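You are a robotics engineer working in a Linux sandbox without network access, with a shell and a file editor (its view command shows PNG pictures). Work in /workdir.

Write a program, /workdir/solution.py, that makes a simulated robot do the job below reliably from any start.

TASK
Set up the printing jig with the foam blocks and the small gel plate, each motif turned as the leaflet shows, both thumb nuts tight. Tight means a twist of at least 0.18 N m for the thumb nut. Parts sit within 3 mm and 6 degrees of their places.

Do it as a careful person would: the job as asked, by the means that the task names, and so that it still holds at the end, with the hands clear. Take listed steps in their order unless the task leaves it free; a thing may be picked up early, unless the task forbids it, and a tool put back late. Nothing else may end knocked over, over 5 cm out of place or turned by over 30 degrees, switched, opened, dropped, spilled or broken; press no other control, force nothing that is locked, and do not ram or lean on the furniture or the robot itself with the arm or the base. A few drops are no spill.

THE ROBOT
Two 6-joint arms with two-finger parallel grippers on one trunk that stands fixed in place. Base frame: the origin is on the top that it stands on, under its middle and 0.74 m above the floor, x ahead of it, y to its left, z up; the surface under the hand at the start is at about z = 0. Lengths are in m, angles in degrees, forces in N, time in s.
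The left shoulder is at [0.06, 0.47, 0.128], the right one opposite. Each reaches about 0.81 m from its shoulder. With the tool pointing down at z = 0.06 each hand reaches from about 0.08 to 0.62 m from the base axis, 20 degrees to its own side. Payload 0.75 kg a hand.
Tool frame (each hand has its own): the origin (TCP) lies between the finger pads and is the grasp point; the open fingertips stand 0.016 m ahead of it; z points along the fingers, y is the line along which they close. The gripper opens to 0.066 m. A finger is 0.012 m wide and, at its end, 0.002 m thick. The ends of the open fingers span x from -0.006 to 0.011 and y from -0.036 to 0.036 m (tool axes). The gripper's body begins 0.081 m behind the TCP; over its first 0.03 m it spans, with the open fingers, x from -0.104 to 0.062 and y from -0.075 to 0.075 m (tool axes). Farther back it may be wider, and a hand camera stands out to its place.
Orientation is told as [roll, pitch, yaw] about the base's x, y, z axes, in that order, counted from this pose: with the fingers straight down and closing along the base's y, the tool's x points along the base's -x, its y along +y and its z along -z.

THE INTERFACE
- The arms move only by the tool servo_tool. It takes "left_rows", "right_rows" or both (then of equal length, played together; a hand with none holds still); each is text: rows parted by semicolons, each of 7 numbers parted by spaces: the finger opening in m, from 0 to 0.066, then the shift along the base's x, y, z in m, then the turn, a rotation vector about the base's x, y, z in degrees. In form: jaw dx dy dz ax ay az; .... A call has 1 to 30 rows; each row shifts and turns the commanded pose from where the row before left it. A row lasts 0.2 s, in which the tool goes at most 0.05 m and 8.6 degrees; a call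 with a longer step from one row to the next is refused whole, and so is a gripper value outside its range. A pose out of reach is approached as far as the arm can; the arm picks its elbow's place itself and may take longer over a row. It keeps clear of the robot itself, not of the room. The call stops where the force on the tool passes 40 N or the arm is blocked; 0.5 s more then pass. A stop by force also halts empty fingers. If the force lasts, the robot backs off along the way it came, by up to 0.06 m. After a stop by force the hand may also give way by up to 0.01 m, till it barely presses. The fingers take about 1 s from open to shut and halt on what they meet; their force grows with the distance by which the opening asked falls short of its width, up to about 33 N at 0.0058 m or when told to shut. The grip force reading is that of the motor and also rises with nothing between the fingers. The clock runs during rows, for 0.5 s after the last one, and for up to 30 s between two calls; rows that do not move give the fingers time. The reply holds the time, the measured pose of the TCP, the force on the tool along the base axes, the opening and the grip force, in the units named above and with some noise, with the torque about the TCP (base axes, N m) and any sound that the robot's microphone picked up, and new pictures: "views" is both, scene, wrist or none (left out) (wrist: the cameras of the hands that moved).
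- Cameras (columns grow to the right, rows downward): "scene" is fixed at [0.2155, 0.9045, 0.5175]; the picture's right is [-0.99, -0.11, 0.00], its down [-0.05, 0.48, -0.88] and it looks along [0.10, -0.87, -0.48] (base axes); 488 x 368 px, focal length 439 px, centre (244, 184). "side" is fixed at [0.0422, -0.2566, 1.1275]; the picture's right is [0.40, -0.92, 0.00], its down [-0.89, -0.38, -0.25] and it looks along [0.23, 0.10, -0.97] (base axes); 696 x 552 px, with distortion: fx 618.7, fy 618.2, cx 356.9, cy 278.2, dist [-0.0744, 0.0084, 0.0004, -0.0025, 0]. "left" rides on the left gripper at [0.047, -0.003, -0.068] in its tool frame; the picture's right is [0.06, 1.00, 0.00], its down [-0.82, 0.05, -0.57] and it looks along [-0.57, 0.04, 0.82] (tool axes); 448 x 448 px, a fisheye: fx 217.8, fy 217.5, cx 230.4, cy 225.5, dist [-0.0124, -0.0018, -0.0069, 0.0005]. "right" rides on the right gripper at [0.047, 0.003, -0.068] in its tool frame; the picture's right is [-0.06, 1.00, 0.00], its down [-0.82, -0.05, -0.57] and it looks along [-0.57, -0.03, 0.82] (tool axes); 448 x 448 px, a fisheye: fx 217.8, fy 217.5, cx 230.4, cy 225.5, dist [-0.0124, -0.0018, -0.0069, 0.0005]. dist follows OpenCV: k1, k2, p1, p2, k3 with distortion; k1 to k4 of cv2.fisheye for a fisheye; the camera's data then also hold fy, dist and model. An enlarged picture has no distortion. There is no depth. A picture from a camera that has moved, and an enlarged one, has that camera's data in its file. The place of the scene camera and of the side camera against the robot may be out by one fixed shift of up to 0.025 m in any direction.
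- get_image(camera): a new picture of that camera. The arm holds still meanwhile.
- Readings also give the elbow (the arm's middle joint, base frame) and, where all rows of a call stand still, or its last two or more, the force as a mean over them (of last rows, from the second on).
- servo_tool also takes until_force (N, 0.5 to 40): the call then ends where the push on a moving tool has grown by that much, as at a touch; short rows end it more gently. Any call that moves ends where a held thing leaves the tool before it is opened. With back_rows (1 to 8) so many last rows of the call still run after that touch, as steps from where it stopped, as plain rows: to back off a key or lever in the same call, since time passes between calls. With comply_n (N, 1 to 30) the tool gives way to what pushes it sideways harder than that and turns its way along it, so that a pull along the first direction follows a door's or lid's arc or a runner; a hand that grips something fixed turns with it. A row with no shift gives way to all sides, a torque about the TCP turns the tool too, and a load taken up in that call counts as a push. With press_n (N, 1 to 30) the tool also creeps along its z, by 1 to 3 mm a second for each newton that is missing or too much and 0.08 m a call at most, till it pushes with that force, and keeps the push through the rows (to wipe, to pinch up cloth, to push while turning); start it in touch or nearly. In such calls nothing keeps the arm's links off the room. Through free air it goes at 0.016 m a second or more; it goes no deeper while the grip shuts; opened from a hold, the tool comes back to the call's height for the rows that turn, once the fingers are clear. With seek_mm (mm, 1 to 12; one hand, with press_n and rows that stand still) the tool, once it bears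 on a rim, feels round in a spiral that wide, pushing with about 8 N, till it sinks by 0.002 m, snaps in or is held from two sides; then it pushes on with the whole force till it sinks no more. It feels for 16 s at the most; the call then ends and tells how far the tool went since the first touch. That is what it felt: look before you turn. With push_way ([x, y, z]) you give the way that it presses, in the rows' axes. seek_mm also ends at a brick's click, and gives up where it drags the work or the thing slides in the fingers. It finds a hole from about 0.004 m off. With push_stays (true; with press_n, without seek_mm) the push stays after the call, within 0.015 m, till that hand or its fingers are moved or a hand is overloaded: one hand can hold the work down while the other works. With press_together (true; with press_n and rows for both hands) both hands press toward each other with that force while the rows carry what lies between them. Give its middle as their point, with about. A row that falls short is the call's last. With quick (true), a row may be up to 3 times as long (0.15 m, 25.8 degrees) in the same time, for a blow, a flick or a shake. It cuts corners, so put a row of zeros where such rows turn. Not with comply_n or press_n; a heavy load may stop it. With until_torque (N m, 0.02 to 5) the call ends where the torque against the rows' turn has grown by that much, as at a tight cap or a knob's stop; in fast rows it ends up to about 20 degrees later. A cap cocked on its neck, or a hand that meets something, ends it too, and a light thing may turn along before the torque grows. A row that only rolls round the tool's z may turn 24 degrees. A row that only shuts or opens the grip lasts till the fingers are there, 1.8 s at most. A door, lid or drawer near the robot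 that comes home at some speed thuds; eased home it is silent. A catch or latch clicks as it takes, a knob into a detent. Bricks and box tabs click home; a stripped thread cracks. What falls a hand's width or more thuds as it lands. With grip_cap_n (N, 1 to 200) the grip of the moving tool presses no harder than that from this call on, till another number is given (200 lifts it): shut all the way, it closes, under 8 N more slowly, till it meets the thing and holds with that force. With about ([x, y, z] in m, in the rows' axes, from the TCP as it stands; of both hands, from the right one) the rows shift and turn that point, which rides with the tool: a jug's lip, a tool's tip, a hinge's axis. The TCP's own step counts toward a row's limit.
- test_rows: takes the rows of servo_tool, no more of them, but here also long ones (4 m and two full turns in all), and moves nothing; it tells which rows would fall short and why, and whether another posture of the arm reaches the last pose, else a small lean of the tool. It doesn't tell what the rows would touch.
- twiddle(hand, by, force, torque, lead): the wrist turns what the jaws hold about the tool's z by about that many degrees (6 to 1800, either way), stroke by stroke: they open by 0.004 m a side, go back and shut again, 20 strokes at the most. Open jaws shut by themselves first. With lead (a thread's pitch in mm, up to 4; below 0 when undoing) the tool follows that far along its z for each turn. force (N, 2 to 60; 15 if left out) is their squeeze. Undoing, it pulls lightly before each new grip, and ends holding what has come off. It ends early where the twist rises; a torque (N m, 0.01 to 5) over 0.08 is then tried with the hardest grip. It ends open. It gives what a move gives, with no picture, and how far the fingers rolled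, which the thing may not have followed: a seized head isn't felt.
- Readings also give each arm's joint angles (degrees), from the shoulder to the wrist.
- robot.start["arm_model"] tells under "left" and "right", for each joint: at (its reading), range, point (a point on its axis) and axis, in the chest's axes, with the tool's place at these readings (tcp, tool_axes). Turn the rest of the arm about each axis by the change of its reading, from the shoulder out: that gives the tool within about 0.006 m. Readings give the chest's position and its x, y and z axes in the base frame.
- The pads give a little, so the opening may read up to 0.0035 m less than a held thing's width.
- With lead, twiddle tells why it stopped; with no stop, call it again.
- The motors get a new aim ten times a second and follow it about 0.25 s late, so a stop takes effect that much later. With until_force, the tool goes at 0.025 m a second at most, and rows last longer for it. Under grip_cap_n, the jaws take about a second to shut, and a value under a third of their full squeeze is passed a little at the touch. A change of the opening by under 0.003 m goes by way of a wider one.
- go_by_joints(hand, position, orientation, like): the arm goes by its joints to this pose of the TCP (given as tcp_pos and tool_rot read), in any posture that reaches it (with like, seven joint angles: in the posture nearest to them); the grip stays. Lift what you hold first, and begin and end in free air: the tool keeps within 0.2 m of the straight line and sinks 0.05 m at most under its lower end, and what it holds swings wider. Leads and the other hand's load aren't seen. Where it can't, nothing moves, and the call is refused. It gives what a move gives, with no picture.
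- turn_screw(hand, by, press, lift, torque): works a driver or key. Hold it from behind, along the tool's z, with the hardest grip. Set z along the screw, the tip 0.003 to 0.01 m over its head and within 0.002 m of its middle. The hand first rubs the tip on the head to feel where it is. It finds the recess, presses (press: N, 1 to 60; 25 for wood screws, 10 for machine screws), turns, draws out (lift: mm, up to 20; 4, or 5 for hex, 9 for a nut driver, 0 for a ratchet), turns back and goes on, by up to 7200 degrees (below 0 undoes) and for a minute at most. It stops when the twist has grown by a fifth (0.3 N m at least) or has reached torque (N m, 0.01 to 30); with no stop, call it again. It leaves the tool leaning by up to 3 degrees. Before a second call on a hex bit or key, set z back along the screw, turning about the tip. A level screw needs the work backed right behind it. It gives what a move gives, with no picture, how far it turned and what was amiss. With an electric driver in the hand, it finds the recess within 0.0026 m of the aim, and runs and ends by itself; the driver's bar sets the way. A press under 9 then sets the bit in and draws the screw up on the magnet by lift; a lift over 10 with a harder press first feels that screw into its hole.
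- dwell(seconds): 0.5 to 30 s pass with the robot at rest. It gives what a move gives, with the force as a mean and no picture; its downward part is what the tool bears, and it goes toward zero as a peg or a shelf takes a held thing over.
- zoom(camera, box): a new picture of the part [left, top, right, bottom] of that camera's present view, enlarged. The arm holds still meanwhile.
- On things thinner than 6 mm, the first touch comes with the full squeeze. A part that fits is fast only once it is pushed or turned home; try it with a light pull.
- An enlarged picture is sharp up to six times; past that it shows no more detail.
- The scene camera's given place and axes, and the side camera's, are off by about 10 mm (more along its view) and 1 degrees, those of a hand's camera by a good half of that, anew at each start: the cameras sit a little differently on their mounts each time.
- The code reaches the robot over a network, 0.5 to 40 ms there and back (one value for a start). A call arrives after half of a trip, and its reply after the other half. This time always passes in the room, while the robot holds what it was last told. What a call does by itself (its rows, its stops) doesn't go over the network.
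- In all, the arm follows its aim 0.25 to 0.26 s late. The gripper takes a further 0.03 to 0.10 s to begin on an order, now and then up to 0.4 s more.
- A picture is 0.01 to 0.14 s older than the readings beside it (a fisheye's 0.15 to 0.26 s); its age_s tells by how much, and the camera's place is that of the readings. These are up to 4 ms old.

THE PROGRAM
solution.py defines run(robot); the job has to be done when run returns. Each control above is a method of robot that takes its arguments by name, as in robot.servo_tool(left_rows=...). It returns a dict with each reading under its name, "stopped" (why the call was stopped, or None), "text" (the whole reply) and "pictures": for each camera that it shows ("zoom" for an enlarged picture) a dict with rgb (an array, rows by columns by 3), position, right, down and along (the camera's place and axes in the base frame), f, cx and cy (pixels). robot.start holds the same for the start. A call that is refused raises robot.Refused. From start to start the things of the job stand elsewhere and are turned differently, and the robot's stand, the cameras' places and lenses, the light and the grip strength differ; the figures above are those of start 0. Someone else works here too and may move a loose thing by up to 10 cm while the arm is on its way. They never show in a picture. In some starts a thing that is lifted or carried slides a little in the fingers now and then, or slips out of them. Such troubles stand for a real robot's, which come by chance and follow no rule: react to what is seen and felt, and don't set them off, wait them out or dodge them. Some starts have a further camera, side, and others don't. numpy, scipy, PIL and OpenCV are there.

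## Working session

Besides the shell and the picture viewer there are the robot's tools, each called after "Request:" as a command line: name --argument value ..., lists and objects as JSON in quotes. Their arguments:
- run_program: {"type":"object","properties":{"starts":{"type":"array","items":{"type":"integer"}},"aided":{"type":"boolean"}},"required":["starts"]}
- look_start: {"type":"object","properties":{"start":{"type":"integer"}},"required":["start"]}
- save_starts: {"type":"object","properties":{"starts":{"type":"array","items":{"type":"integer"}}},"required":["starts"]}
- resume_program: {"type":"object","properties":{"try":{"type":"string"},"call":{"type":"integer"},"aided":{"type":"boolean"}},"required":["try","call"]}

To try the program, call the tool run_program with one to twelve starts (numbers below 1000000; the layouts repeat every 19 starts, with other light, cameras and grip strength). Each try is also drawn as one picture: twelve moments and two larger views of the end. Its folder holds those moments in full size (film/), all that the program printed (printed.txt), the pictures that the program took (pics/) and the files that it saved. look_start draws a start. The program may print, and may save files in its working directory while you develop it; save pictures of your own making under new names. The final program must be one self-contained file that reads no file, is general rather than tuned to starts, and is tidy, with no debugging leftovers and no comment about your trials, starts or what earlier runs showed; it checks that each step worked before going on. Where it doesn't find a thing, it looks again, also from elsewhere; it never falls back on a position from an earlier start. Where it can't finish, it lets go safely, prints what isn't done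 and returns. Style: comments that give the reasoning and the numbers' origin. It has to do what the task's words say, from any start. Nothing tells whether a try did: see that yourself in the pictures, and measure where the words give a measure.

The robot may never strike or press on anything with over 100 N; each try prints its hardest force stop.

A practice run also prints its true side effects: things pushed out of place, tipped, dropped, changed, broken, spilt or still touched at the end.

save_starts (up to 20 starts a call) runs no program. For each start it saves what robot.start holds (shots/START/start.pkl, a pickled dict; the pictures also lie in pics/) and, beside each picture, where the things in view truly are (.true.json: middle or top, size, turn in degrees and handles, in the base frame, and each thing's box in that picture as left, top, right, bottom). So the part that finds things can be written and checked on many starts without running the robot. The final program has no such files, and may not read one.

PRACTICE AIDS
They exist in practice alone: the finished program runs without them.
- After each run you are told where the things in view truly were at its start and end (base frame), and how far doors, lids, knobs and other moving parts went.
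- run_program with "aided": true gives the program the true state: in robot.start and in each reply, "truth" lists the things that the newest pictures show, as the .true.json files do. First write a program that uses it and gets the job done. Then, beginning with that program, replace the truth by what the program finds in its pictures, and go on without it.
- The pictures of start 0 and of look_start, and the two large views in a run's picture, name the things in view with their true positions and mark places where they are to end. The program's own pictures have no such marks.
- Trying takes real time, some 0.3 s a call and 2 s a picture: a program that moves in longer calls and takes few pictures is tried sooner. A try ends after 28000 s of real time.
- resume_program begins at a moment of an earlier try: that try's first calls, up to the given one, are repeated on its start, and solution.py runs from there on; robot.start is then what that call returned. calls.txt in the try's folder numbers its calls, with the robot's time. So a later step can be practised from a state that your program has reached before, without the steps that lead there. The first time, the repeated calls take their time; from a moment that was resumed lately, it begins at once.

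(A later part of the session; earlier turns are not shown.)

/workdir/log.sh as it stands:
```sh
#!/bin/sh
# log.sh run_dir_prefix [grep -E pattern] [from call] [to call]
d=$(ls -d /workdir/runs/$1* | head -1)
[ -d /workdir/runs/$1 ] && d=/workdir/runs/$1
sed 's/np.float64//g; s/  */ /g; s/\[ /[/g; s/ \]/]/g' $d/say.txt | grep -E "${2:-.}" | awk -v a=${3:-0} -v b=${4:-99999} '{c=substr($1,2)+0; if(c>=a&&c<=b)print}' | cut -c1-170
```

Request:
run_program --starts '[70,69,74,60,75,57,58,59,61,62,63,64]'

```text
start 70: the program ran to its end; ended at 1025 s after 577 calls; force stops 0; side effects: none; picture: runs/033_start70/film.png
truly, at the start (base frame, m): printing jig middle [0.314, 0.002, 0.025], turned -90.0 degrees; pink heart block middle [0.31, 0.34, 0.017], turned 97.0 degrees; green tree block middle [0.228, 0.259, 0.017], turned 53.0 degrees; yellow house block middle [0.338, 0.262, 0.017], turned -175.0 degrees; blue fish block middle [0.172, 0.141, 0.017], turned 90.0 degrees; purple moon block middle [0.164, 0.06, 0.017], turned -68.0 degrees; orange boat block middle [0.195, 0.367, 0.017], turned -176.0 degrees; black lock bar middle [0.457, 0.463, 0.016], turned -168.0 degrees; small gel plate middle [0.304, 0.496, 0.015], turned -22.0 degrees; red paper frame middle [0.201, -0.273, 0.023], turned -145.0 degrees; thumb nut middle [0.43, -0.434, 0.014], turned -152.0 degrees; thumb nut middle [0.466, -0.341, 0.014], turned -90.0 degrees; white work board middle [0.423, 0.002, 0.007], turned -90.0 degrees; leaflet middle [0.572, 0.002, 0.139], turned -90.0 degrees
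truly, at the end (base frame, m): printing jig middle [0.314, 0.001, 0.025], turned -90.0 degrees; pink heart block middle [0.344, 0.059, 0.029], turned -90.0 degrees; green tree block middle [0.343, 0.019, 0.029], turned -90.0 degrees; yellow house block middle [0.304, 0.059, 0.029], turned -90.0 degrees; blue fish block middle [0.304, 0.019, 0.029], turned -90.0 degrees; purple moon block middle [0.264, 0.059, 0.029], turned -90.0 degrees; orange boat block middle [0.264, 0.019, 0.029], turned -90.0 degrees; black lock bar middle [0.304, 0.087, 0.028], turned 90.0 degrees; small gel plate middle [0.303, -0.058, 0.029], turned 90.0 degrees; red paper frame middle [0.315, 0.001, 0.041], turned -90.0 degrees; thumb nut middle [0.386, 0.081, 0.044], turned -56.0 degrees; thumb nut middle [0.386, -0.079, 0.044], turned -110.0 degrees; folded teal t-shirt middle [0.242, 0.736, 0.03], turned -89.0 degrees; folded teal t-shirt middle [0.248, 0.741, 0.01], turned -91.0 degrees; pink t-shirt middle [0.459, 0.752, 0.033]

start 69: the program ran to its end; ended at 1045 s after 583 calls; force stops 0; side effects: none; picture: runs/033_start69/film.png
truly, at the start (base frame, m): printing jig middle [0.249, 0.011, 0.025], turned 7.0 degrees; pink heart block middle [0.341, 0.226, 0.017], turned 85.0 degrees; green tree block middle [0.225, 0.37, 0.017], turned 75.0 degrees; yellow house block middle [0.192, 0.287, 0.017], turned -166.0 degrees; blue fish block middle [0.159, 0.222, 0.017], turned 127.0 degrees; purple moon block middle [0.389, 0.482, 0.014], turned 6.0 degrees; orange boat block middle [0.295, 0.478, 0.015], turned 57.0 degrees; black lock bar middle [0.357, 0.15, 0.016], turned -88.0 degrees; small gel plate middle [0.38, 0.335, 0.017], turned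 -78.0 degrees; red paper frame middle [0.179, -0.253, 0.019], turned -141.0 degrees; thumb nut middle [0.474, -0.412, 0.014], turned -39.0 degrees; thumb nut middle [0.454, -0.273, 0.014], turned 109.0 degrees; white work board middle [0.423, 0.002, 0.007], turned -90.0 degrees; leaflet middle [0.572, 0.002, 0.139], turned -90.0 degrees; folded teal t-shirt middle [0.242, 0.736, 0.03], turned -89.0 degrees; folded teal t-shirt middle [0.248, 0.741, 0.01], turned -91.0 degrees
truly, at the end (base frame, m): printing jig middle [0.247, 0.009, 0.025], turned 9.0 degrees; pink heart block middle [0.185, 0.029, 0.029], turned 9.0 degrees; green tree block middle [0.224, 0.035, 0.029], turned 9.0 degrees; yellow house block middle [0.191, -0.011, 0.029], turned 9.0 degrees; blue fish block middle [0.23, -0.004, 0.029], turned 9.0 degrees; purple moon block middle [0.198, -0.05, 0.029], turned 9.0 degrees; orange boat block middle [0.237, -0.045, 0.029], turned 9.0 degrees; black lock bar middle [0.163, -0.017, 0.028], turned 9.0 degrees; small gel plate middle [0.306, 0.007, 0.029], turned 9.0 degrees; red paper frame middle [0.248, 0.009, 0.041], turned 10.0 degrees; thumb nut middle [0.314, 0.093, 0.044], turned -126.0 degrees; thumb nut middle [0.156, 0.067, 0.044], turned -150.0 degrees; folded teal t-shirt middle [0.242, 0.736, 0.03], turned -89.0 degrees; folded teal t-shirt middle [0.248, 0.741, 0.01], turned -91.0 degrees; pink t-shirt middle [0.459, 0.752, 0.033]

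start 74: the program ran to its end; ended at 1052 s after 569 calls; force stops 0; side effects: none; picture: runs/033_start74/film.png
truly, at the start (base frame, m): printing jig middle [0.224, 0.01, 0.025], turned -109.0 degrees; pink heart block middle [0.228, 0.238, 0.017], turned 172.0 degrees; green tree block middle [0.395, -0.05, 0.017], turned -153.0 degrees; yellow house block middle [0.448, 0.406, 0.017], turned -94.0 degrees; blue fish block middle [0.295, 0.337, 0.017], turned -27.0 degrees; purple moon block middle [0.231, 0.412, 0.017], turned 14.0 degrees; orange boat block middle [0.435, 0.319, 0.017], turned -18.0 degrees; black lock bar middle [0.367, 0.391, 0.016], turned 13.0 degrees; small gel plate middle [0.107, 0.301, 0.015], turned -58.0 degrees; red paper frame middle [0.173, -0.265, 0.021], turned -166.0 degrees; thumb nut middle [0.431, -0.229, 0.014], turned 89.0 degrees; thumb nut middle [0.436, -0.515, 0.008], turned 66.0 degrees; white work board middle [0.423, 0.002, 0.007], turned -90.0 degrees; leaflet middle [0.572, 0.002, 0.139], turned -90.0 degrees
truly, at the end (base frame, m): printing jig middle [0.223, 0.01, 0.025], turned -109.0 degrees; pink heart block middle [0.27, 0.055, 0.029], turned -109.0 degrees; green tree block middle [0.257, 0.017, 0.029], turned -109.0 degrees; yellow house block middle [0.233, 0.068, 0.029], turned -109.0 degrees; blue fish block middle [0.22, 0.03, 0.029], turned -109.0 degrees; purple moon block middle [0.195, 0.081, 0.029], turned -109.0 degrees; orange boat block middle [0.182, 0.043, 0.029], turned -109.0 degrees; black lock bar middle [0.242, 0.094, 0.028], turned -109.0 degrees; small gel plate middle [0.194, -0.042, 0.029], turned -109.0 degrees; red paper frame middle [0.223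, 0.009, 0.041], turned -109.0 degrees; thumb nut middle [0.317, 0.062, 0.044], turned 174.0 degrees; thumb nut middle [0.265, -0.089, 0.044], turned -180.0 degrees; folded teal t-shirt middle [0.242, 0.736, 0.03], turned -89.0 degrees; folded teal t-shirt middle [0.248, 0.741, 0.01], turned -91.0 degrees; pink t-shirt middle [0.459, 0.752, 0.033]

start 60: the program ran to its end; ended at 1590 s after 927 calls; force stops 0; side effects: none; picture: runs/033_start60/film.png
truly, at the start (base frame, m): printing jig middle [0.379, -0.059, 0.025], turned -13.0 degrees; pink heart block middle [0.244, 0.132, 0.017], turned 87.0 degrees; green tree block middle [0.441, 0.14, 0.017], turned -76.0 degrees; yellow house block middle [0.504, 0.318, 0.017], turned -114.0 degrees; blue fish block middle [0.278, 0.303, 0.017], turned 138.0 degrees; purple moon block middle [0.316, 0.222, 0.017], turned 106.0 degrees; orange boat block middle [0.31, 0.146, 0.017], turned -158.0 degrees; black lock bar middle [0.377, 0.472, 0.01], turned 41.0 degrees; small gel plate middle [0.395, 0.343, 0.017], turned -113.0 degrees; red paper frame middle [0.384, -0.31, 0.027], turned -90.0 degrees; thumb nut middle [0.552, -0.289, 0.014], turned -5.0 degrees; thumb nut middle [0.308, -0.522, 0.008], turned 179.0 degrees; white work board middle [0.473, -0.048, 0.007], turned -90.0 degrees; leaflet middle [0.622, -0.048, 0.139], turned -90.0 degrees
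truly, at the end (base frame, m): printing jig middle [0.381, -0.058, 0.025], turned -12.0 degrees; pink heart block middle [0.331, -0.017, 0.029], turned -12.0 degrees; green tree block middle [0.369, -0.026, 0.029], turned -12.0 degrees; yellow house block middle [0.322, -0.056, 0.029], turned -12.0 degrees; blue fish block middle [0.361, -0.065, 0.029], turned -12.0 degrees; purple moon block middle [0.312, -0.096, 0.034], turned -12.0 degrees; orange boat block middle [0.352, -0.105, 0.029], turned -12.0 degrees; black lock bar middle [0.293, -0.052, 0.028], turned -12.0 degrees; small gel plate middle [0.436, -0.081, 0.029], turned 168.0 degrees; red paper frame middle [0.382, -0.059, 0.041], turned -12.0 degrees; thumb nut middle [0.474, -0.005, 0.044], turned 41.0 degrees; thumb nut middle [0.318, 0.029, 0.044], turned -143.0 degrees; folded teal t-shirt middle [0.292, 0.686, 0.03], turned -89.0 degrees

start 75: the program ran to its end; ended at 1163 s after 667 calls; force stops 0; side effects: none; picture: runs/033_start75/film.png
truly, at the start (base frame, m): printing jig middle [0.364, -0.048, 0.025], turned -90.0 degrees; pink heart block middle [0.343, 0.385, 0.017], turned -86.0 degrees; green tree block middle [0.36, 0.229, 0.017], turned 119.0 degrees; yellow house block middle [0.451, 0.466, 0.011], turned 52.0 degrees; blue fish block middle [0.439, 0.116, 0.017], turned -80.0 degrees; purple moon block middle [0.538, 0.232, 0.017], turned 151.0 degrees; orange boat block middle [0.119, 0.039, 0.011], turned -112.0 degrees; black lock bar middle [0.511, 0.322, 0.016], turned 59.0 degrees; small gel plate middle [0.332, 0.299, 0.017], turned 93.0 degrees; red paper frame middle [0.514, -0.445, 0.024], turned 44.0 degrees; thumb nut middle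 [0.253, -0.412, 0.014], turned 168.0 degrees; thumb nut middle [0.253, -0.324, 0.014], turned 169.0 degrees; white work board middle [0.473, -0.048, 0.007], turned -90.0 degrees; leaflet middle [0.622, -0.048, 0.139], turned -90.0 degrees
truly, at the end (base frame, m): printing jig middle [0.363, -0.051, 0.025], turned -92.0 degrees; pink heart block middle [0.394, 0.005, 0.029], turned -92.0 degrees; green tree block middle [0.393, -0.034, 0.029], turned -92.0 degrees; yellow house block middle [0.354, 0.007, 0.029], turned -92.0 degrees; blue fish block middle [0.353, -0.033, 0.029], turned -92.0 degrees; purple moon block middle [0.314, 0.008, 0.029], turned -92.0 degrees; orange boat block middle [0.312, -0.032, 0.029], turned -92.0 degrees; black lock bar middle [0.355, 0.034, 0.028], turned -92.0 degrees; small gel plate middle [0.35, -0.11, 0.029], turned -92.0 degrees; red paper frame middle [0.363, -0.052, 0.041], turned -92.0 degrees; thumb nut middle [0.432, -0.134, 0.044], turned -34.0 degrees; thumb nut middle [0.437, 0.026, 0.044], turned 86.0 degrees; folded teal t-shirt middle [0.292, 0.686, 0.03], turned -89.0 degrees; pink t-shirt middle [0.509, 0.702, 0.033]

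start 57: the program ran to its end; ended at 1099 s after 604 calls; force stops 0; side effects: none; picture: runs/033_start57/film.png
truly, at the start (base frame, m): printing jig middle [0.3, -0.103, 0.025], turned -177.0 degrees; pink heart block middle [0.427, 0.321, 0.017], turned -86.0 degrees; green tree block middle [0.175, 0.126, 0.013], turned -61.0 degrees; yellow house block middle [0.466, 0.013, 0.017], turned -150.0 degrees; blue fish block middle [0.51, 0.285, 0.017], turned 111.0 degrees; purple moon block middle [0.24, 0.208, 0.017], turned -34.0 degrees; orange boat block middle [0.4, 0.162, 0.017], turned -149.0 degrees; black lock bar middle [0.279, 0.354, 0.016], turned 100.0 degrees; small gel plate middle [0.358, 0.436, 0.015], turned -78.0 degrees; red paper frame middle [0.28, -0.363, 0.025], turned -175.0 degrees; thumb nut middle [0.502, -0.53, 0.012], turned 6.0 degrees; thumb nut middle [0.505, -0.304, 0.014], turned 75.0 degrees; white work board middle [0.473, -0.048, 0.007], turned -90.0 degrees; leaflet middle [0.622, -0.048, 0.139], turned -90.0 degrees
truly, at the end (base frame, m): printing jig middle [0.298, -0.104, 0.025], turned -178.0 degrees; pink heart block middle [0.357, -0.132, 0.029], turned -178.0 degrees; green tree block middle [0.317, -0.133, 0.029], turned -178.0 degrees; yellow house block middle [0.356, -0.092, 0.029], turned -178.0 degrees; blue fish block middle [0.316, -0.093, 0.029], turned -178.0 degrees; purple moon block middle [0.354, -0.052, 0.029], turned -178.0 degrees; orange boat block middle [0.315, -0.052, 0.029], turned -178.0 degrees; black lock bar middle [0.279, 0.355, 0.016], turned 100.0 degrees; small gel plate middle [0.24, -0.095, 0.029], turned -178.0 degrees; red paper frame middle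 [0.298, -0.103, 0.041], turned -178.0 degrees; thumb nut middle [0.381, -0.173, 0.044], turned 150.0 degrees; thumb nut middle [0.221, -0.179, 0.044], turned -178.0 degrees; folded teal t-shirt middle [0.292, 0.686, 0.03], turned -89.0 degrees; pink t-shirt middle [0.509, 0.702, 0.033]

start 58: the program ran to its end; ended at 1042 s after 579 calls; force stops 0; side effects: none; picture: runs/033_start58/film.png
truly, at the start (base frame, m): printing jig middle [0.314, 0.002, 0.025], turned -90.0 degrees; pink heart block middle [0.232, 0.377, 0.017], turned 7.0 degrees; green tree block middle [0.436, 0.361, 0.017], turned -131.0 degrees; yellow house block middle [0.397, 0.277, 0.017], turned -166.0 degrees; blue fish block middle [0.161, 0.12, 0.017], turned -59.0 degrees; purple moon block middle [0.391, 0.198, 0.017], turned -91.0 degrees; orange boat block middle [0.304, 0.16, 0.017], turned 177.0 degrees; black lock bar middle [0.157, 0.273, 0.016], turned 50.0 degrees; small gel plate middle [0.266, 0.508, 0.015], turned -161.0 degrees; red paper frame middle [0.289, -0.318, 0.025], turned 171.0 degrees; thumb nut middle [0.173, -0.162, 0.014], turned 127.0 degrees; thumb nut middle [0.285, -0.506, 0.008], turned 9.0 degrees; white work board middle [0.423, 0.002, 0.007], turned -90.0 degrees; leaflet middle [0.572, 0.002, 0.139], turned -90.0 degrees
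truly, at the end (base frame, m): printing jig middle [0.312, 0.001, 0.025], turned -91.0 degrees; pink heart block middle [0.343, 0.059, 0.029], turned -91.0 degrees; green tree block middle [0.342, 0.019, 0.029], turned -91.0 degrees; yellow house block middle [0.303, 0.059, 0.029], turned -91.0 degrees; blue fish block middle [0.302, 0.02, 0.029], turned -91.0 degrees; purple moon block middle [0.262, 0.06, 0.029], turned -91.0 degrees; orange boat block middle [0.262, 0.02, 0.029], turned -91.0 degrees; black lock bar middle [0.302, 0.087, 0.028], turned -91.0 degrees; small gel plate middle [0.301, -0.057, 0.029], turned 89.0 degrees; red paper frame middle [0.312, 0.002, 0.041], turned -91.0 degrees; thumb nut middle [0.383, -0.079, 0.044], turned -63.0 degrees; thumb nut middle [0.385, 0.081, 0.044], turned -45.0 degrees; folded teal t-shirt middle [0.242, 0.736, 0.03], turned -89.0 degrees; folded teal t-shirt middle [0.248, 0.742, 0.01], turned -91.0 degrees; pink t-shirt middle [0.459, 0.752, 0.033]

start 59: the program ran to its end; ended at 1138 s after 633 calls; force stops 0; side effects: none; picture: runs/033_start59/film.png
truly, at the start (base frame, m): printing jig middle [0.346, -0.046, 0.025], turned -175.0 degrees; pink heart block middle [0.239, 0.282, 0.017], turned 115.0 degrees; green tree block middle [0.389, 0.333, 0.017], turned -148.0 degrees; yellow house block middle [0.511, 0.365, 0.017], turned 170.0 degrees; blue fish block middle [0.286, 0.167, 0.017], turned 151.0 degrees; purple moon block middle [0.319, 0.327, 0.017], turned -40.0 degrees; orange boat block middle [0.2, 0.171, 0.017], turned -106.0 degrees; black lock bar middle [0.41, 0.4, 0.016], turned -73.0 degrees; small gel plate middle [0.329, 0.48, 0.015], turned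 -86.0 degrees; red paper frame middle [0.318, -0.271, 0.023], turned 6.0 degrees; thumb nut middle [0.243, -0.415, 0.014], turned 119.0 degrees; thumb nut middle [0.512, -0.509, 0.008], turned 131.0 degrees; white work board middle [0.473, 0.002, 0.007], turned -90.0 degrees; leaflet middle [0.622, 0.002, 0.139], turned -90.0 degrees
truly, at the end (base frame, m): printing jig middle [0.348, -0.046, 0.025], turned -175.0 degrees; pink heart block middle [0.408, -0.071, 0.029], turned -175.0 degrees; green tree block middle [0.368, -0.074, 0.029], turned -175.0 degrees; yellow house block middle [0.405, -0.032, 0.029], turned -175.0 degrees; blue fish block middle [0.365, -0.035, 0.029], turned -175.0 degrees; purple moon block middle [0.401, 0.008, 0.029], turned -175.0 degrees; orange boat block middle [0.362, 0.005, 0.029], turned -175.0 degrees; black lock bar middle [0.433, -0.029, 0.028], turned -175.0 degrees; small gel plate middle [0.289, -0.04, 0.029], turned -175.0 degrees; red paper frame middle [0.348, -0.046, 0.041], turned -175.0 degrees; thumb nut middle [0.274, -0.125, 0.044], turned 39.0 degrees; thumb nut middle [0.433, -0.112, 0.044], turned 9.0 degrees; folded teal t-shirt middle [0.292, 0.736, 0.03], turned -89.0 degrees

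start 61: the program ran to its end; ended at 1131 s after 607 calls; force stops 0; side effects: none; picture: runs/033_start61/film.png
truly, at the start (base frame, m): printing jig middle [0.234, -0.045, 0.025], turned 80.0 degrees; pink heart block middle [0.077, 0.088, 0.011], turned -120.0 degrees; green tree block middle [0.291, 0.19, 0.017], turned 72.0 degrees; yellow house block middle [0.486, 0.285, 0.017], turned 136.0 degrees; blue fish block middle [0.387, -0.147, 0.017], turned -162.0 degrees; purple moon block middle [0.248, 0.256, 0.017], turned -83.0 degrees; orange boat block middle [0.478, 0.039, 0.017], turned 16.0 degrees; black lock bar middle [0.375, 0.381, 0.016], turned 58.0 degrees; small gel plate middle [0.383, 0.29, 0.017], turned -87.0 degrees; red paper frame middle [0.288, -0.319, 0.027], turned -87.0 degrees; thumb nut middle [0.448, -0.468, 0.014], turned -40.0 degrees; thumb nut middle [0.505, -0.43, 0.014], turned -14.0 degrees; white work board middle [0.473, -0.048, 0.007], turned -90.0 degrees; leaflet middle [0.622, -0.048, 0.139], turned -90.0 degrees
truly, at the end (base frame, m): printing jig middle [0.233, -0.047, 0.025], turned 81.0 degrees; pink heart block middle [0.196, -0.1, 0.029], turned 81.0 degrees; green tree block middle [0.202, -0.061, 0.029], turned 81.0 degrees; yellow house block middle [0.236, -0.106, 0.029], turned 81.0 degrees; blue fish block middle [0.241, -0.066, 0.029], turned 81.0 degrees; purple moon block middle [0.276, -0.112, 0.029], turned 81.0 degrees; orange boat block middle [0.281, -0.073, 0.029], turned 81.0 degrees; black lock bar middle [0.232, -0.133, 0.028], turned 81.0 degrees; small gel plate middle [0.253, 0.009, 0.029], turned -99.0 degrees; red paper frame middle [0.234, -0.046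, 0.041], turned 81.0 degrees; thumb nut middle [0.15, -0.115, 0.044], turned 54.0 degrees; thumb nut middle [0.174, 0.043, 0.044], turned 112.0 degrees; folded teal t-shirt middle [0.292, 0.686, 0.03], turned -89.0 degrees; folded teal t-shirt middle [0.298, 0.691, 0.01], turned -91.0 degrees; pink t-shirt middle [0.509, 0.702, 0.033]

start 62: the program ran to its end; ended at 1170 s after 686 calls; force stops 0; side effects: none; picture: runs/033_start62/film.png
truly, at the start (base frame, m): printing jig middle [0.364, -0.048, 0.025], turned -90.0 degrees; pink heart block middle [0.355, 0.484, 0.011], turned 107.0 degrees; green tree block middle [0.222, 0.059, 0.017], turned -144.0 degrees; yellow house block middle [0.275, 0.244, 0.017], turned 175.0 degrees; blue fish block middle [0.496, 0.216, 0.017], turned 160.0 degrees; purple moon block middle [0.419, 0.174, 0.017], turned 143.0 degrees; orange boat block middle [0.51, 0.315, 0.017], turned -128.0 degrees; black lock bar middle [0.383, 0.367, 0.016], turned -93.0 degrees; small gel plate middle [0.383, 0.29, 0.017], turned -87.0 degrees; red paper frame middle [0.249, -0.307, 0.023], turned 109.0 degrees; thumb nut middle [0.492, -0.269, 0.014], turned -56.0 degrees; thumb nut middle [0.359, -0.501, 0.014], turned 159.0 degrees; white work board middle [0.473, -0.048, 0.007], turned -90.0 degrees; leaflet middle [0.622, -0.048, 0.139], turned -90.0 degrees
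truly, at the end (base frame, m): printing jig middle [0.364, -0.049, 0.025], turned -91.0 degrees; pink heart block middle [0.394, 0.008, 0.029], turned -91.0 degrees; green tree block middle [0.394, -0.031, 0.029], turned -91.0 degrees; yellow house block middle [0.354, 0.009, 0.029], turned -91.0 degrees; blue fish block middle [0.354, -0.031, 0.029], turned -91.0 degrees; purple moon block middle [0.314, 0.009, 0.029], turned -91.0 degrees; orange boat block middle [0.313, -0.03, 0.029], turned -91.0 degrees; black lock bar middle [0.354, 0.037, 0.028], turned 89.0 degrees; small gel plate middle [0.352, -0.107, 0.029], turned 89.0 degrees; red paper frame middle [0.364, -0.049, 0.041], turned -91.0 degrees; thumb nut middle [0.435, -0.13, 0.044], turned 33.0 degrees; thumb nut middle [0.437, 0.03, 0.044], turned -116.0 degrees; folded teal t-shirt middle [0.292, 0.686, 0.03], turned -89.0 degrees; folded teal t-shirt middle [0.298, 0.691, 0.01], turned -91.0 degrees; pink t-shirt middle [0.509, 0.702, 0.033]

start 63: the program ran to its end; ended at 1222 s after 698 calls; force stops 0; side effects: none; picture: runs/033_start63/film.png
truly, at the start (base frame, m): printing jig middle [0.364, -0.048, 0.025], turned -90.0 degrees; pink heart block middle [0.42, 0.463, 0.011], turned -64.0 degrees; green tree block middle [0.321, 0.276, 0.017], turned 178.0 degrees; yellow house block middle [0.241, 0.274, 0.017], turned 31.0 degrees; blue fish block middle [0.218, 0.029, 0.017], turned 28.0 degrees; purple moon block middle [0.223, 0.185, 0.017], turned -115.0 degrees; orange boat block middle [0.365, 0.199, 0.017], turned -72.0 degrees; black lock bar middle [0.275, 0.379, 0.016], turned -111.0 degrees; small gel plate middle [0.514, 0.307, 0.017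], turned -71.0 degrees; red paper frame middle [0.384, -0.31, 0.027], turned -90.0 degrees; thumb nut middle [0.515, -0.468, 0.014], turned 144.0 degrees; thumb nut middle [0.276, -0.449, 0.014], turned -122.0 degrees; white work board middle [0.473, -0.048, 0.007], turned -90.0 degrees; leaflet middle [0.622, -0.048, 0.139], turned -90.0 degrees
truly, at the end (base frame, m): printing jig middle [0.364, -0.05, 0.025], turned -91.0 degrees; pink heart block middle [0.394, 0.008, 0.029], turned -91.0 degrees; green tree block middle [0.394, -0.032, 0.029], turned -91.0 degrees; yellow house block middle [0.355, 0.008, 0.029], turned -91.0 degrees; blue fish block middle [0.354, -0.031, 0.029], turned -91.0 degrees; purple moon block middle [0.314, 0.009, 0.029], turned -91.0 degrees; orange boat block middle [0.314, -0.031, 0.029], turned -91.0 degrees; black lock bar middle [0.355, 0.036, 0.028], turned 89.0 degrees; small gel plate middle [0.352, -0.108, 0.029], turned 89.0 degrees; red paper frame middle [0.365, -0.05, 0.041], turned -91.0 degrees; thumb nut middle [0.437, 0.029, 0.044], turned 142.0 degrees; thumb nut middle [0.435, -0.131, 0.044], turned -69.0 degrees; folded teal t-shirt middle [0.292, 0.686, 0.03], turned -89.0 degrees; folded teal t-shirt middle [0.298, 0.692, 0.01], turned -91.0 degrees; pink t-shirt middle [0.509, 0.702, 0.033]

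start 64: the program ran to its end; ended at 1097 s after 605 calls; force stops 0; side effects: none; picture: runs/033_start64/film.png
truly, at the start (base frame, m): printing jig middle [0.336, -0.048, 0.025], turned -78.0 degrees; pink heart block middle [0.254, 0.275, 0.017], turned 14.0 degrees; green tree block middle [0.418, 0.127, 0.017], turned -82.0 degrees; yellow house block middle [0.474, 0.479, 0.011], turned 80.0 degrees; blue fish block middle [0.32, 0.31, 0.017], turned -52.0 degrees; purple moon block middle [0.204, 0.14, 0.017], turned -146.0 degrees; orange boat block middle [0.508, 0.205, 0.017], turned -141.0 degrees; black lock bar middle [0.321, 0.219, 0.016], turned 87.0 degrees; small gel plate middle [0.504, 0.354, 0.017], turned -165.0 degrees; red paper frame middle [0.353, -0.326, 0.023], turned -170.0 degrees; thumb nut middle [0.501, -0.549, 0.008], turned -26.0 degrees; thumb nut middle [0.516, -0.458, 0.014], turned -28.0 degrees; white work board middle [0.473, -0.048, 0.007], turned -90.0 degrees; leaflet middle [0.622, -0.048, 0.139], turned -90.0 degrees
truly, at the end (base frame, m): printing jig middle [0.334, -0.048, 0.025], turned -78.0 degrees; pink heart block middle [0.351, 0.015, 0.029], turned -78.0 degrees; green tree block middle [0.359, -0.024, 0.029], turned -78.0 degrees; yellow house block middle [0.312, 0.007, 0.029], turned -78.0 degrees; blue fish block middle [0.321, -0.032, 0.029], turned -78.0 degrees; purple moon block middle [0.273, -0.001, 0.029], turned -78.0 degrees; orange boat block middle [0.281, -0.04, 0.029], turned -78.0 degrees; black lock bar middle [0.307, 0.035, 0.028], turned -78.0 degrees; small gel plate middle [0.335, -0.107, 0.029], turned 102.0 degrees; red paper frame middle [0.334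, -0.046, 0.041], turned -79.0 degrees; thumb nut middle [0.421, -0.111, 0.044], turned 159.0 degrees; thumb nut middle [0.388, 0.045, 0.044], turned 59.0 degrees; folded teal t-shirt middle [0.292, 0.686, 0.03], turned -89.0 degrees; folded teal t-shirt middle [0.298, 0.692, 0.01], turned -91.0 degrees; pink t-shirt middle [0.509, 0.702, 0.033]
```

```bash
cd /workdir; for s in 70 69 74 60 75 57 58 59 61 62 63 64; do echo "== $s"; cat runs/033_start$s/printed.txt | head -5; ./log.sh 033_start$s 'SETBACK|HANG|hung|ON STUD' | cut -c1-260; done
```

```text
== 70
[197 398s p48] HANG 0 0 [-0.04 0.19 19.86 0.03 1.34 -0.2] [-0.87 -0.08 13.71 -0.07 1.74 -0.29] [0.63 -0.52 6.39 -0.36 0.83 0.24] [0.29 -0.49 4.44 -0.28 -0.16 -0.07] 4.57
[198 400s p48] hung [-0.14 -0.39 0.77 0.02 -0.15 -0.09]
[229 446s p51] ON STUD -0.70 0 [0.12 -0.23 12.78] [-0.32 -0.56 6.39] [-3.04 -0.79 4.01]
[433 788s p63] ON STUD -0.70 0 [-3.23 1.05 9.81] [-1.41 -0. 5.22] [-1.09 -1.26 4.26]
== 69
[201 415s p48] SETBACK stopped in row 8 (right hand): the held thing left the tool; the commanded pose is now the measured one
[219 447s p51] HANG 0 0 [0.68 0.97 22.79 0.33 1.43 -0.19] [-0.35 0.96 9.6 0.03 1.23 0.43] [-0.71 -0.04 9.3 0.06 1.63 0.03] [0.33 1.74 5.3 0.28 0.19 0.49] 5.22
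[220 449s p51] hung [0.26 2.11 0.5 0.26 -0.32 0.6]
[262 523s p56] ON STUD -0.70 0 [-0.77 0.4 10.54] [0.37 0.69 4.65] [-0.86 -0.9 2.18]
[342 656s p61] SETBACK the jig had to be found anew
[435 802s p67] ON STUD -0.70 0 [-1.03 0.12 10.13] [-0.79 -0.8 6.58] [1.67 -1.27 6.14]
== 74
[197 417s p48] HANG 0 0 [-0.05 -0. 19.24 -0.32 0.78 -0.19] [-0.12 0.58 13.99 -0.13 0.98 -0.33] [-0.85 -0.01 12.38 -0.24 0.98 -0.45] [-0.83 0.61 10.98 -0.13 0.18 -0.34] 11
[213 440s p51] HANG 0 0 [-0.21 0.19 19.87 0.53 1.8 -0.17] [-1.31 0.29 14.53 0.62 2.8 -0.11] [-1.66 -1.09 7.7 0.52 2. -0.15] [-1.81 -1.06 3.62 0.44 1.4 0.11] 5.02
[214 442s p51] hung [-1.53 -0.73 0.48 0.44 1.5 0.22]
[243 485s p54] ON STUD -0.70 0 [-0.89 -0.93 10.14] [-0.32 -0.7 5.37] [-0.36 -0.97 4.58]
[425 809s p65] ON STUD -0.70 0 [-0.63 -0.41 10.77] [-1.05 -0.66 5.36] [-1.04 -0.68 4.12]
== 60
[231 483s p54] SETBACK the right arm has no way to [0.433 -0.08 0.059]
[279 580s p60] HANG 0 0 [-0.36 -0.48 20.89 -0.35 1.05 -0.41] [-0.39 0.93 13.85 0.01 0.87 -0.17] [0.68 0.85 13.99 -0.09 0.97 -0.23] [2.25 2.59 16.32 0.44 -1.01 0.12] 14.35
[290 599s p61] HANG 0 0 [-0.49 0.24 18. -0.22 1.48 0.15] [0.85 -0.44 14.46 -0.1 1.18 0.03] [0.85 -0.26 14.53 0.06 1.39 -0.18] [2.02 0.09 15.72 0.3 -0.12 -0.39] 15.18
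[301 618s p62] HANG 1 0 [1.81 -0.2 19.01 -0.14 1.08 -0.3] [0.83 0. 14.8 -0.12 0.77 -0.17] [1.32 0.17 14.36 -0.06 1.18 -0.44] [2.25 1.49 15.39 0.61 -0.5 -0.17] 13.93
[310 634s p63] HANG -1 0 [-1.04 0.11 19.75 0.37 1.34 -0.2] [-1.59 0.1 14.1 0.65 1.25 -0.31] [-1.99 -0.08 12.43 0.28 1.43 -0.32] [-1.43 0.31 6.58 0.47 0.32 -0.3] 6.43
[311 636s p63] hung [-1.55 -0.26 -1.08 0.41 0.11 -0.21]
[340 677s p69] ON STUD -0.70 0 [-4.29 1.01 10.57] [-4.47 1.45 4.98] [-2.25 0.22 5.01]
[394 754s p73] SETBACK stroke the fingers did not close on the nut
[621 1067s p89] SETBACK stroke the fingers did not close on the nut
[681 1192s p108] SETBACK the other nut does not stay where it is seen
[714 1281s p123] SETBACK the other nut does not stay where it is seen
[778 1353s p126] ON STUD -0.70 0 [-0.72 -0.8 10.03] [-0.48 -0.77 7.83] [-2.36 -1.76 5.44]
== 75
[209 440s p50] HANG 0 0 [2.03 -1.82 18.17 -0.5 -1.74 0.06] [-0.26 0.42 9.87 -0.01 -0.94 -0.16] [-0.14 -0.15 11.52 0.19 -0.95 -0.19] [-0.72 -0.85 5.62 0.27 0.09 0.04] 5.16
[210 442s p50] hung [-0.75 -0.24 2.09 0.36 0.5 0.1]
[242 488s p53] ON STUD -0.70 0 [-1.12 0.56 10.74] [0.35 -0.88 3.28] [-2.1 -1.15 2.53]
[419 784s p66] ON STUD -0.70 0 [-2.1 -0.24 11.03] [-1.67 -0.9 6.86] [-1.54 -0.06 4.75]
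[463 853s p69] SETBACK stroke the fingers did not close on the other nut
[553 988s p75] SETBACK stroke the fingers did not close on the other nut
== 57
[181 391s p50] SETBACK the fingers did not close on the bar
[187 407s p53] SETBACK no grasp brings the bar to its place
[231 489s p59] HANG 0 0 [0.23 0.14 19.38 -0.08 1.34 -0.21] [-0.39 -0.66 11.13 -0.09 1.42 -0.17] [-0.33 0.29 10.81 0.21 1.33 -0.18] [-0.3 0.46 5.3 0.2 0.19 -0.07] 5.31
[232 491s p59] hung [-1.21 -0.42 -0.73 -0.11 0.37 -0.13]
[260 531s p62] ON STUD -0.70 0 [-1.02 0.38 10.96] [0.19 -0.23 4.46] [0.21 -0.16 3.42]
[458 862s p77] ON STUD -0.70 0 [-0.86 -0.45 9.24] [-0.06 -1.06 5.13] [0.31 -0.94 4.09]
== 58
[206 416s p52] HANG 0 0 [0.25 -0.01 19.63 0.1 -1. -0.08] [-0.17 -0.45 10.31 0.1 -0.79 -0.09] [-0.72 -0.24 8.49 0.38 -0.9 0.15] [-0.4 -0.25 4.32 0.29 0.12 -0.01] 3.79
[207 418s p52] hung [-1.61 0.06 3.17 0.49 0.91 0.22]
[235 461s p55] ON STUD -0.70 0 [-0.31 -0.33 10.06] [0.2 -0.53 6.95] [0.18 1.47 4.13]
[419 768s p66] ON STUD -0.70 0 [-0.79 -0.1 11.64] [0.52 -0.39 7.86] [-3.15 0.91 5.19]
== 59
[172 376s p47] SETBACK no grasp brings the bar to its place
[222 475s p53] HANG 0 0 [0.05 0.91 18.37 0.2 -1.22 0.21] [-0.58 0.18 12.33 -0.1 -0.92 0.24] [-0.43 -0.65 9.64 0.21 -1.02 0.23] [-1.07 -0.46 6.77 -0.07 0.1 0.17] 6.72
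[223 476s p53] hung [-1.07 -0.68 2.12 -0.26 0.51 -0.01]
[253 523s p56] ON STUD -0.70 0 [-0.38 0.09 10.06] [0.82 -0.4 7.53] [1.85 1.99 7.36]
[276 558s p57] ON STUD -1.40 0 [-3.14 0. 8.7] [-0.16 -0.23 6.74] [-1.93 0.48 4.8]
[471 867s p67] ON STUD -0.70 0 [-0.07 -0.5 10.68] [-0.27 -1.09 6.47] [-0.89 1.55 4.37]
== 61
[234 511s p57] HANG 0 0 [0.57 -0.07 19.25 -0.12 -1.51 0.18] [0.57 1.35 10.74 -0.13 -1.5 0.16] [-0.55 1.07 8.87 -0.05 -1.2 -0.05] [-0.41 0.42 4.84 -0.05 0. 0.26] 4.90
[235 512s p57] hung [1.2 0.3 -1.85 -0.02 -0.49 0.24]
[262 557s p60] ON STUD -0.70 0 [-0.52 0.4 10.54] [0.1 -0.3 6.87] [-1.1 -1.12 3.9]
[441 852s p69] ON STUD -0.70 0 [-0.49 0.53 10.35] [0.34 0.28 6.88] [-1.43 -0.97 4.17]
== 62
[225 465s p53] HANG 0 0 [-0.32 0.64 19.64 0.23 -1.44 -0.08] [-0.51 -0.22 12.03 0.31 -1.23 0.] [0.4 0.01 11.86 0.12 -1.43 -0.14] [0.03 -0.34 6.32 -0.08 -0.29 0.04] 6.82
[226 466s p53] hung [-0.68 0.56 1.99 0.2 0.12 0.06]
[253 508s p56] ON STUD -0.70 0 [-0.67 0.1 11.18] [-0.53 0.24 7.08] [2.08 1.74 7.25]
[276 544s p57] ON STUD -1.40 0 [-1.41 0.15 11.94] [-0.52 1.38 5.36] [-0.96 0.86 4.51]
[460 847s p68] ON STUD -0.70 0 [-3. 0.86 11.4] [-1.44 0.43 4.26] [-1.65 -0.34 3.65]
[492 897s p70] SETBACK stroke the fingers did not close on the other nut
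[556 984s p74] SETBACK stroke the fingers did not close on the other nut
== 63
[203 429s p50] HANG 0 0 [-0.24 -0.23 19.43 -0.1 -1.33 -0.02] [-1.37 0.82 16.59 0.13 -0.63 -0.13] [-1.46 0.71 16.59 0.34 -0.64 -0.46] [-2.03 0.81 17.73 0.19 0.47 -0.48] 16
[214 448s p51] HANG 0 0 [-1.01 0.15 20.78 0.17 -1.22 -0.24] [-1.41 0.98 16.09 0.38 -0.92 -0.25] [-2.52 0.51 16.36 0.19 -0.71 -0.41] [-4.14 1.06 18.3 0.64 0.68 -0.34] 16.5
[224 466s p52] HANG 1 0 [1.47 0.46 19.69 0.12 -1.27 0.03] [-1.24 -2. 12.29 0.32 -1.18 0.32] [-0.15 -0.72 9.9 0.21 -1.47 0.04] [0.2 -0.76 4.85 0.25 -0.36 0.09] 5.04
[225 467s p52] hung [-1.04 -1.1 2.04 0.26 0.14 0.12]
[255 513s p55] ON STUD -0.70 0 [0.1 -0.21 10.3] [0.35 0.53 7.51] [-0.3 -2.57 5.14]
[452 848s p69] ON STUD -0.70 0 [-3.64 -1.68 14.41] [-1.06 -1.42 6.1] [-2.7 1.25 5.76]
[471 873s p72] ON STUD -1.40 0 [-2.4 0.53 8.75] [-1.43 0.91 3.63] [-0.62 -0.33 3.36]
== 64
[220 456s p52] HANG 0 0 [0.66 -0.18 19.68 -0.49 0.81 0.08] [-0.77 0.79 10.69 -0.29 0.83 0.14] [-0.77 0.42 8.21 -0.5 0.92 0.18] [-1.02 -0.68 4.48 -0.56 -0.15 -0.04] 4.97
[221 457s p52] hung [-1.12 -0.44 0.71 -0.35 -0.33 -0.13]
[248 500s p55] ON STUD -0.70 0 [-0.54 -0.14 10.9] [-0.1 0.46 5.71] [-0.25 0.41 4.75]
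[431 811s p66] ON STUD -0.70 0 [-0.82 -0. 12.61] [0.18 -0.27 4.94] [1.71 -0.45 4.98]
[454 848s p67] ON STUD -1.40 0 [1.52 -0.62 15.71] [-0. 1.36 2.53] [-1.07 1. 2.18]
```

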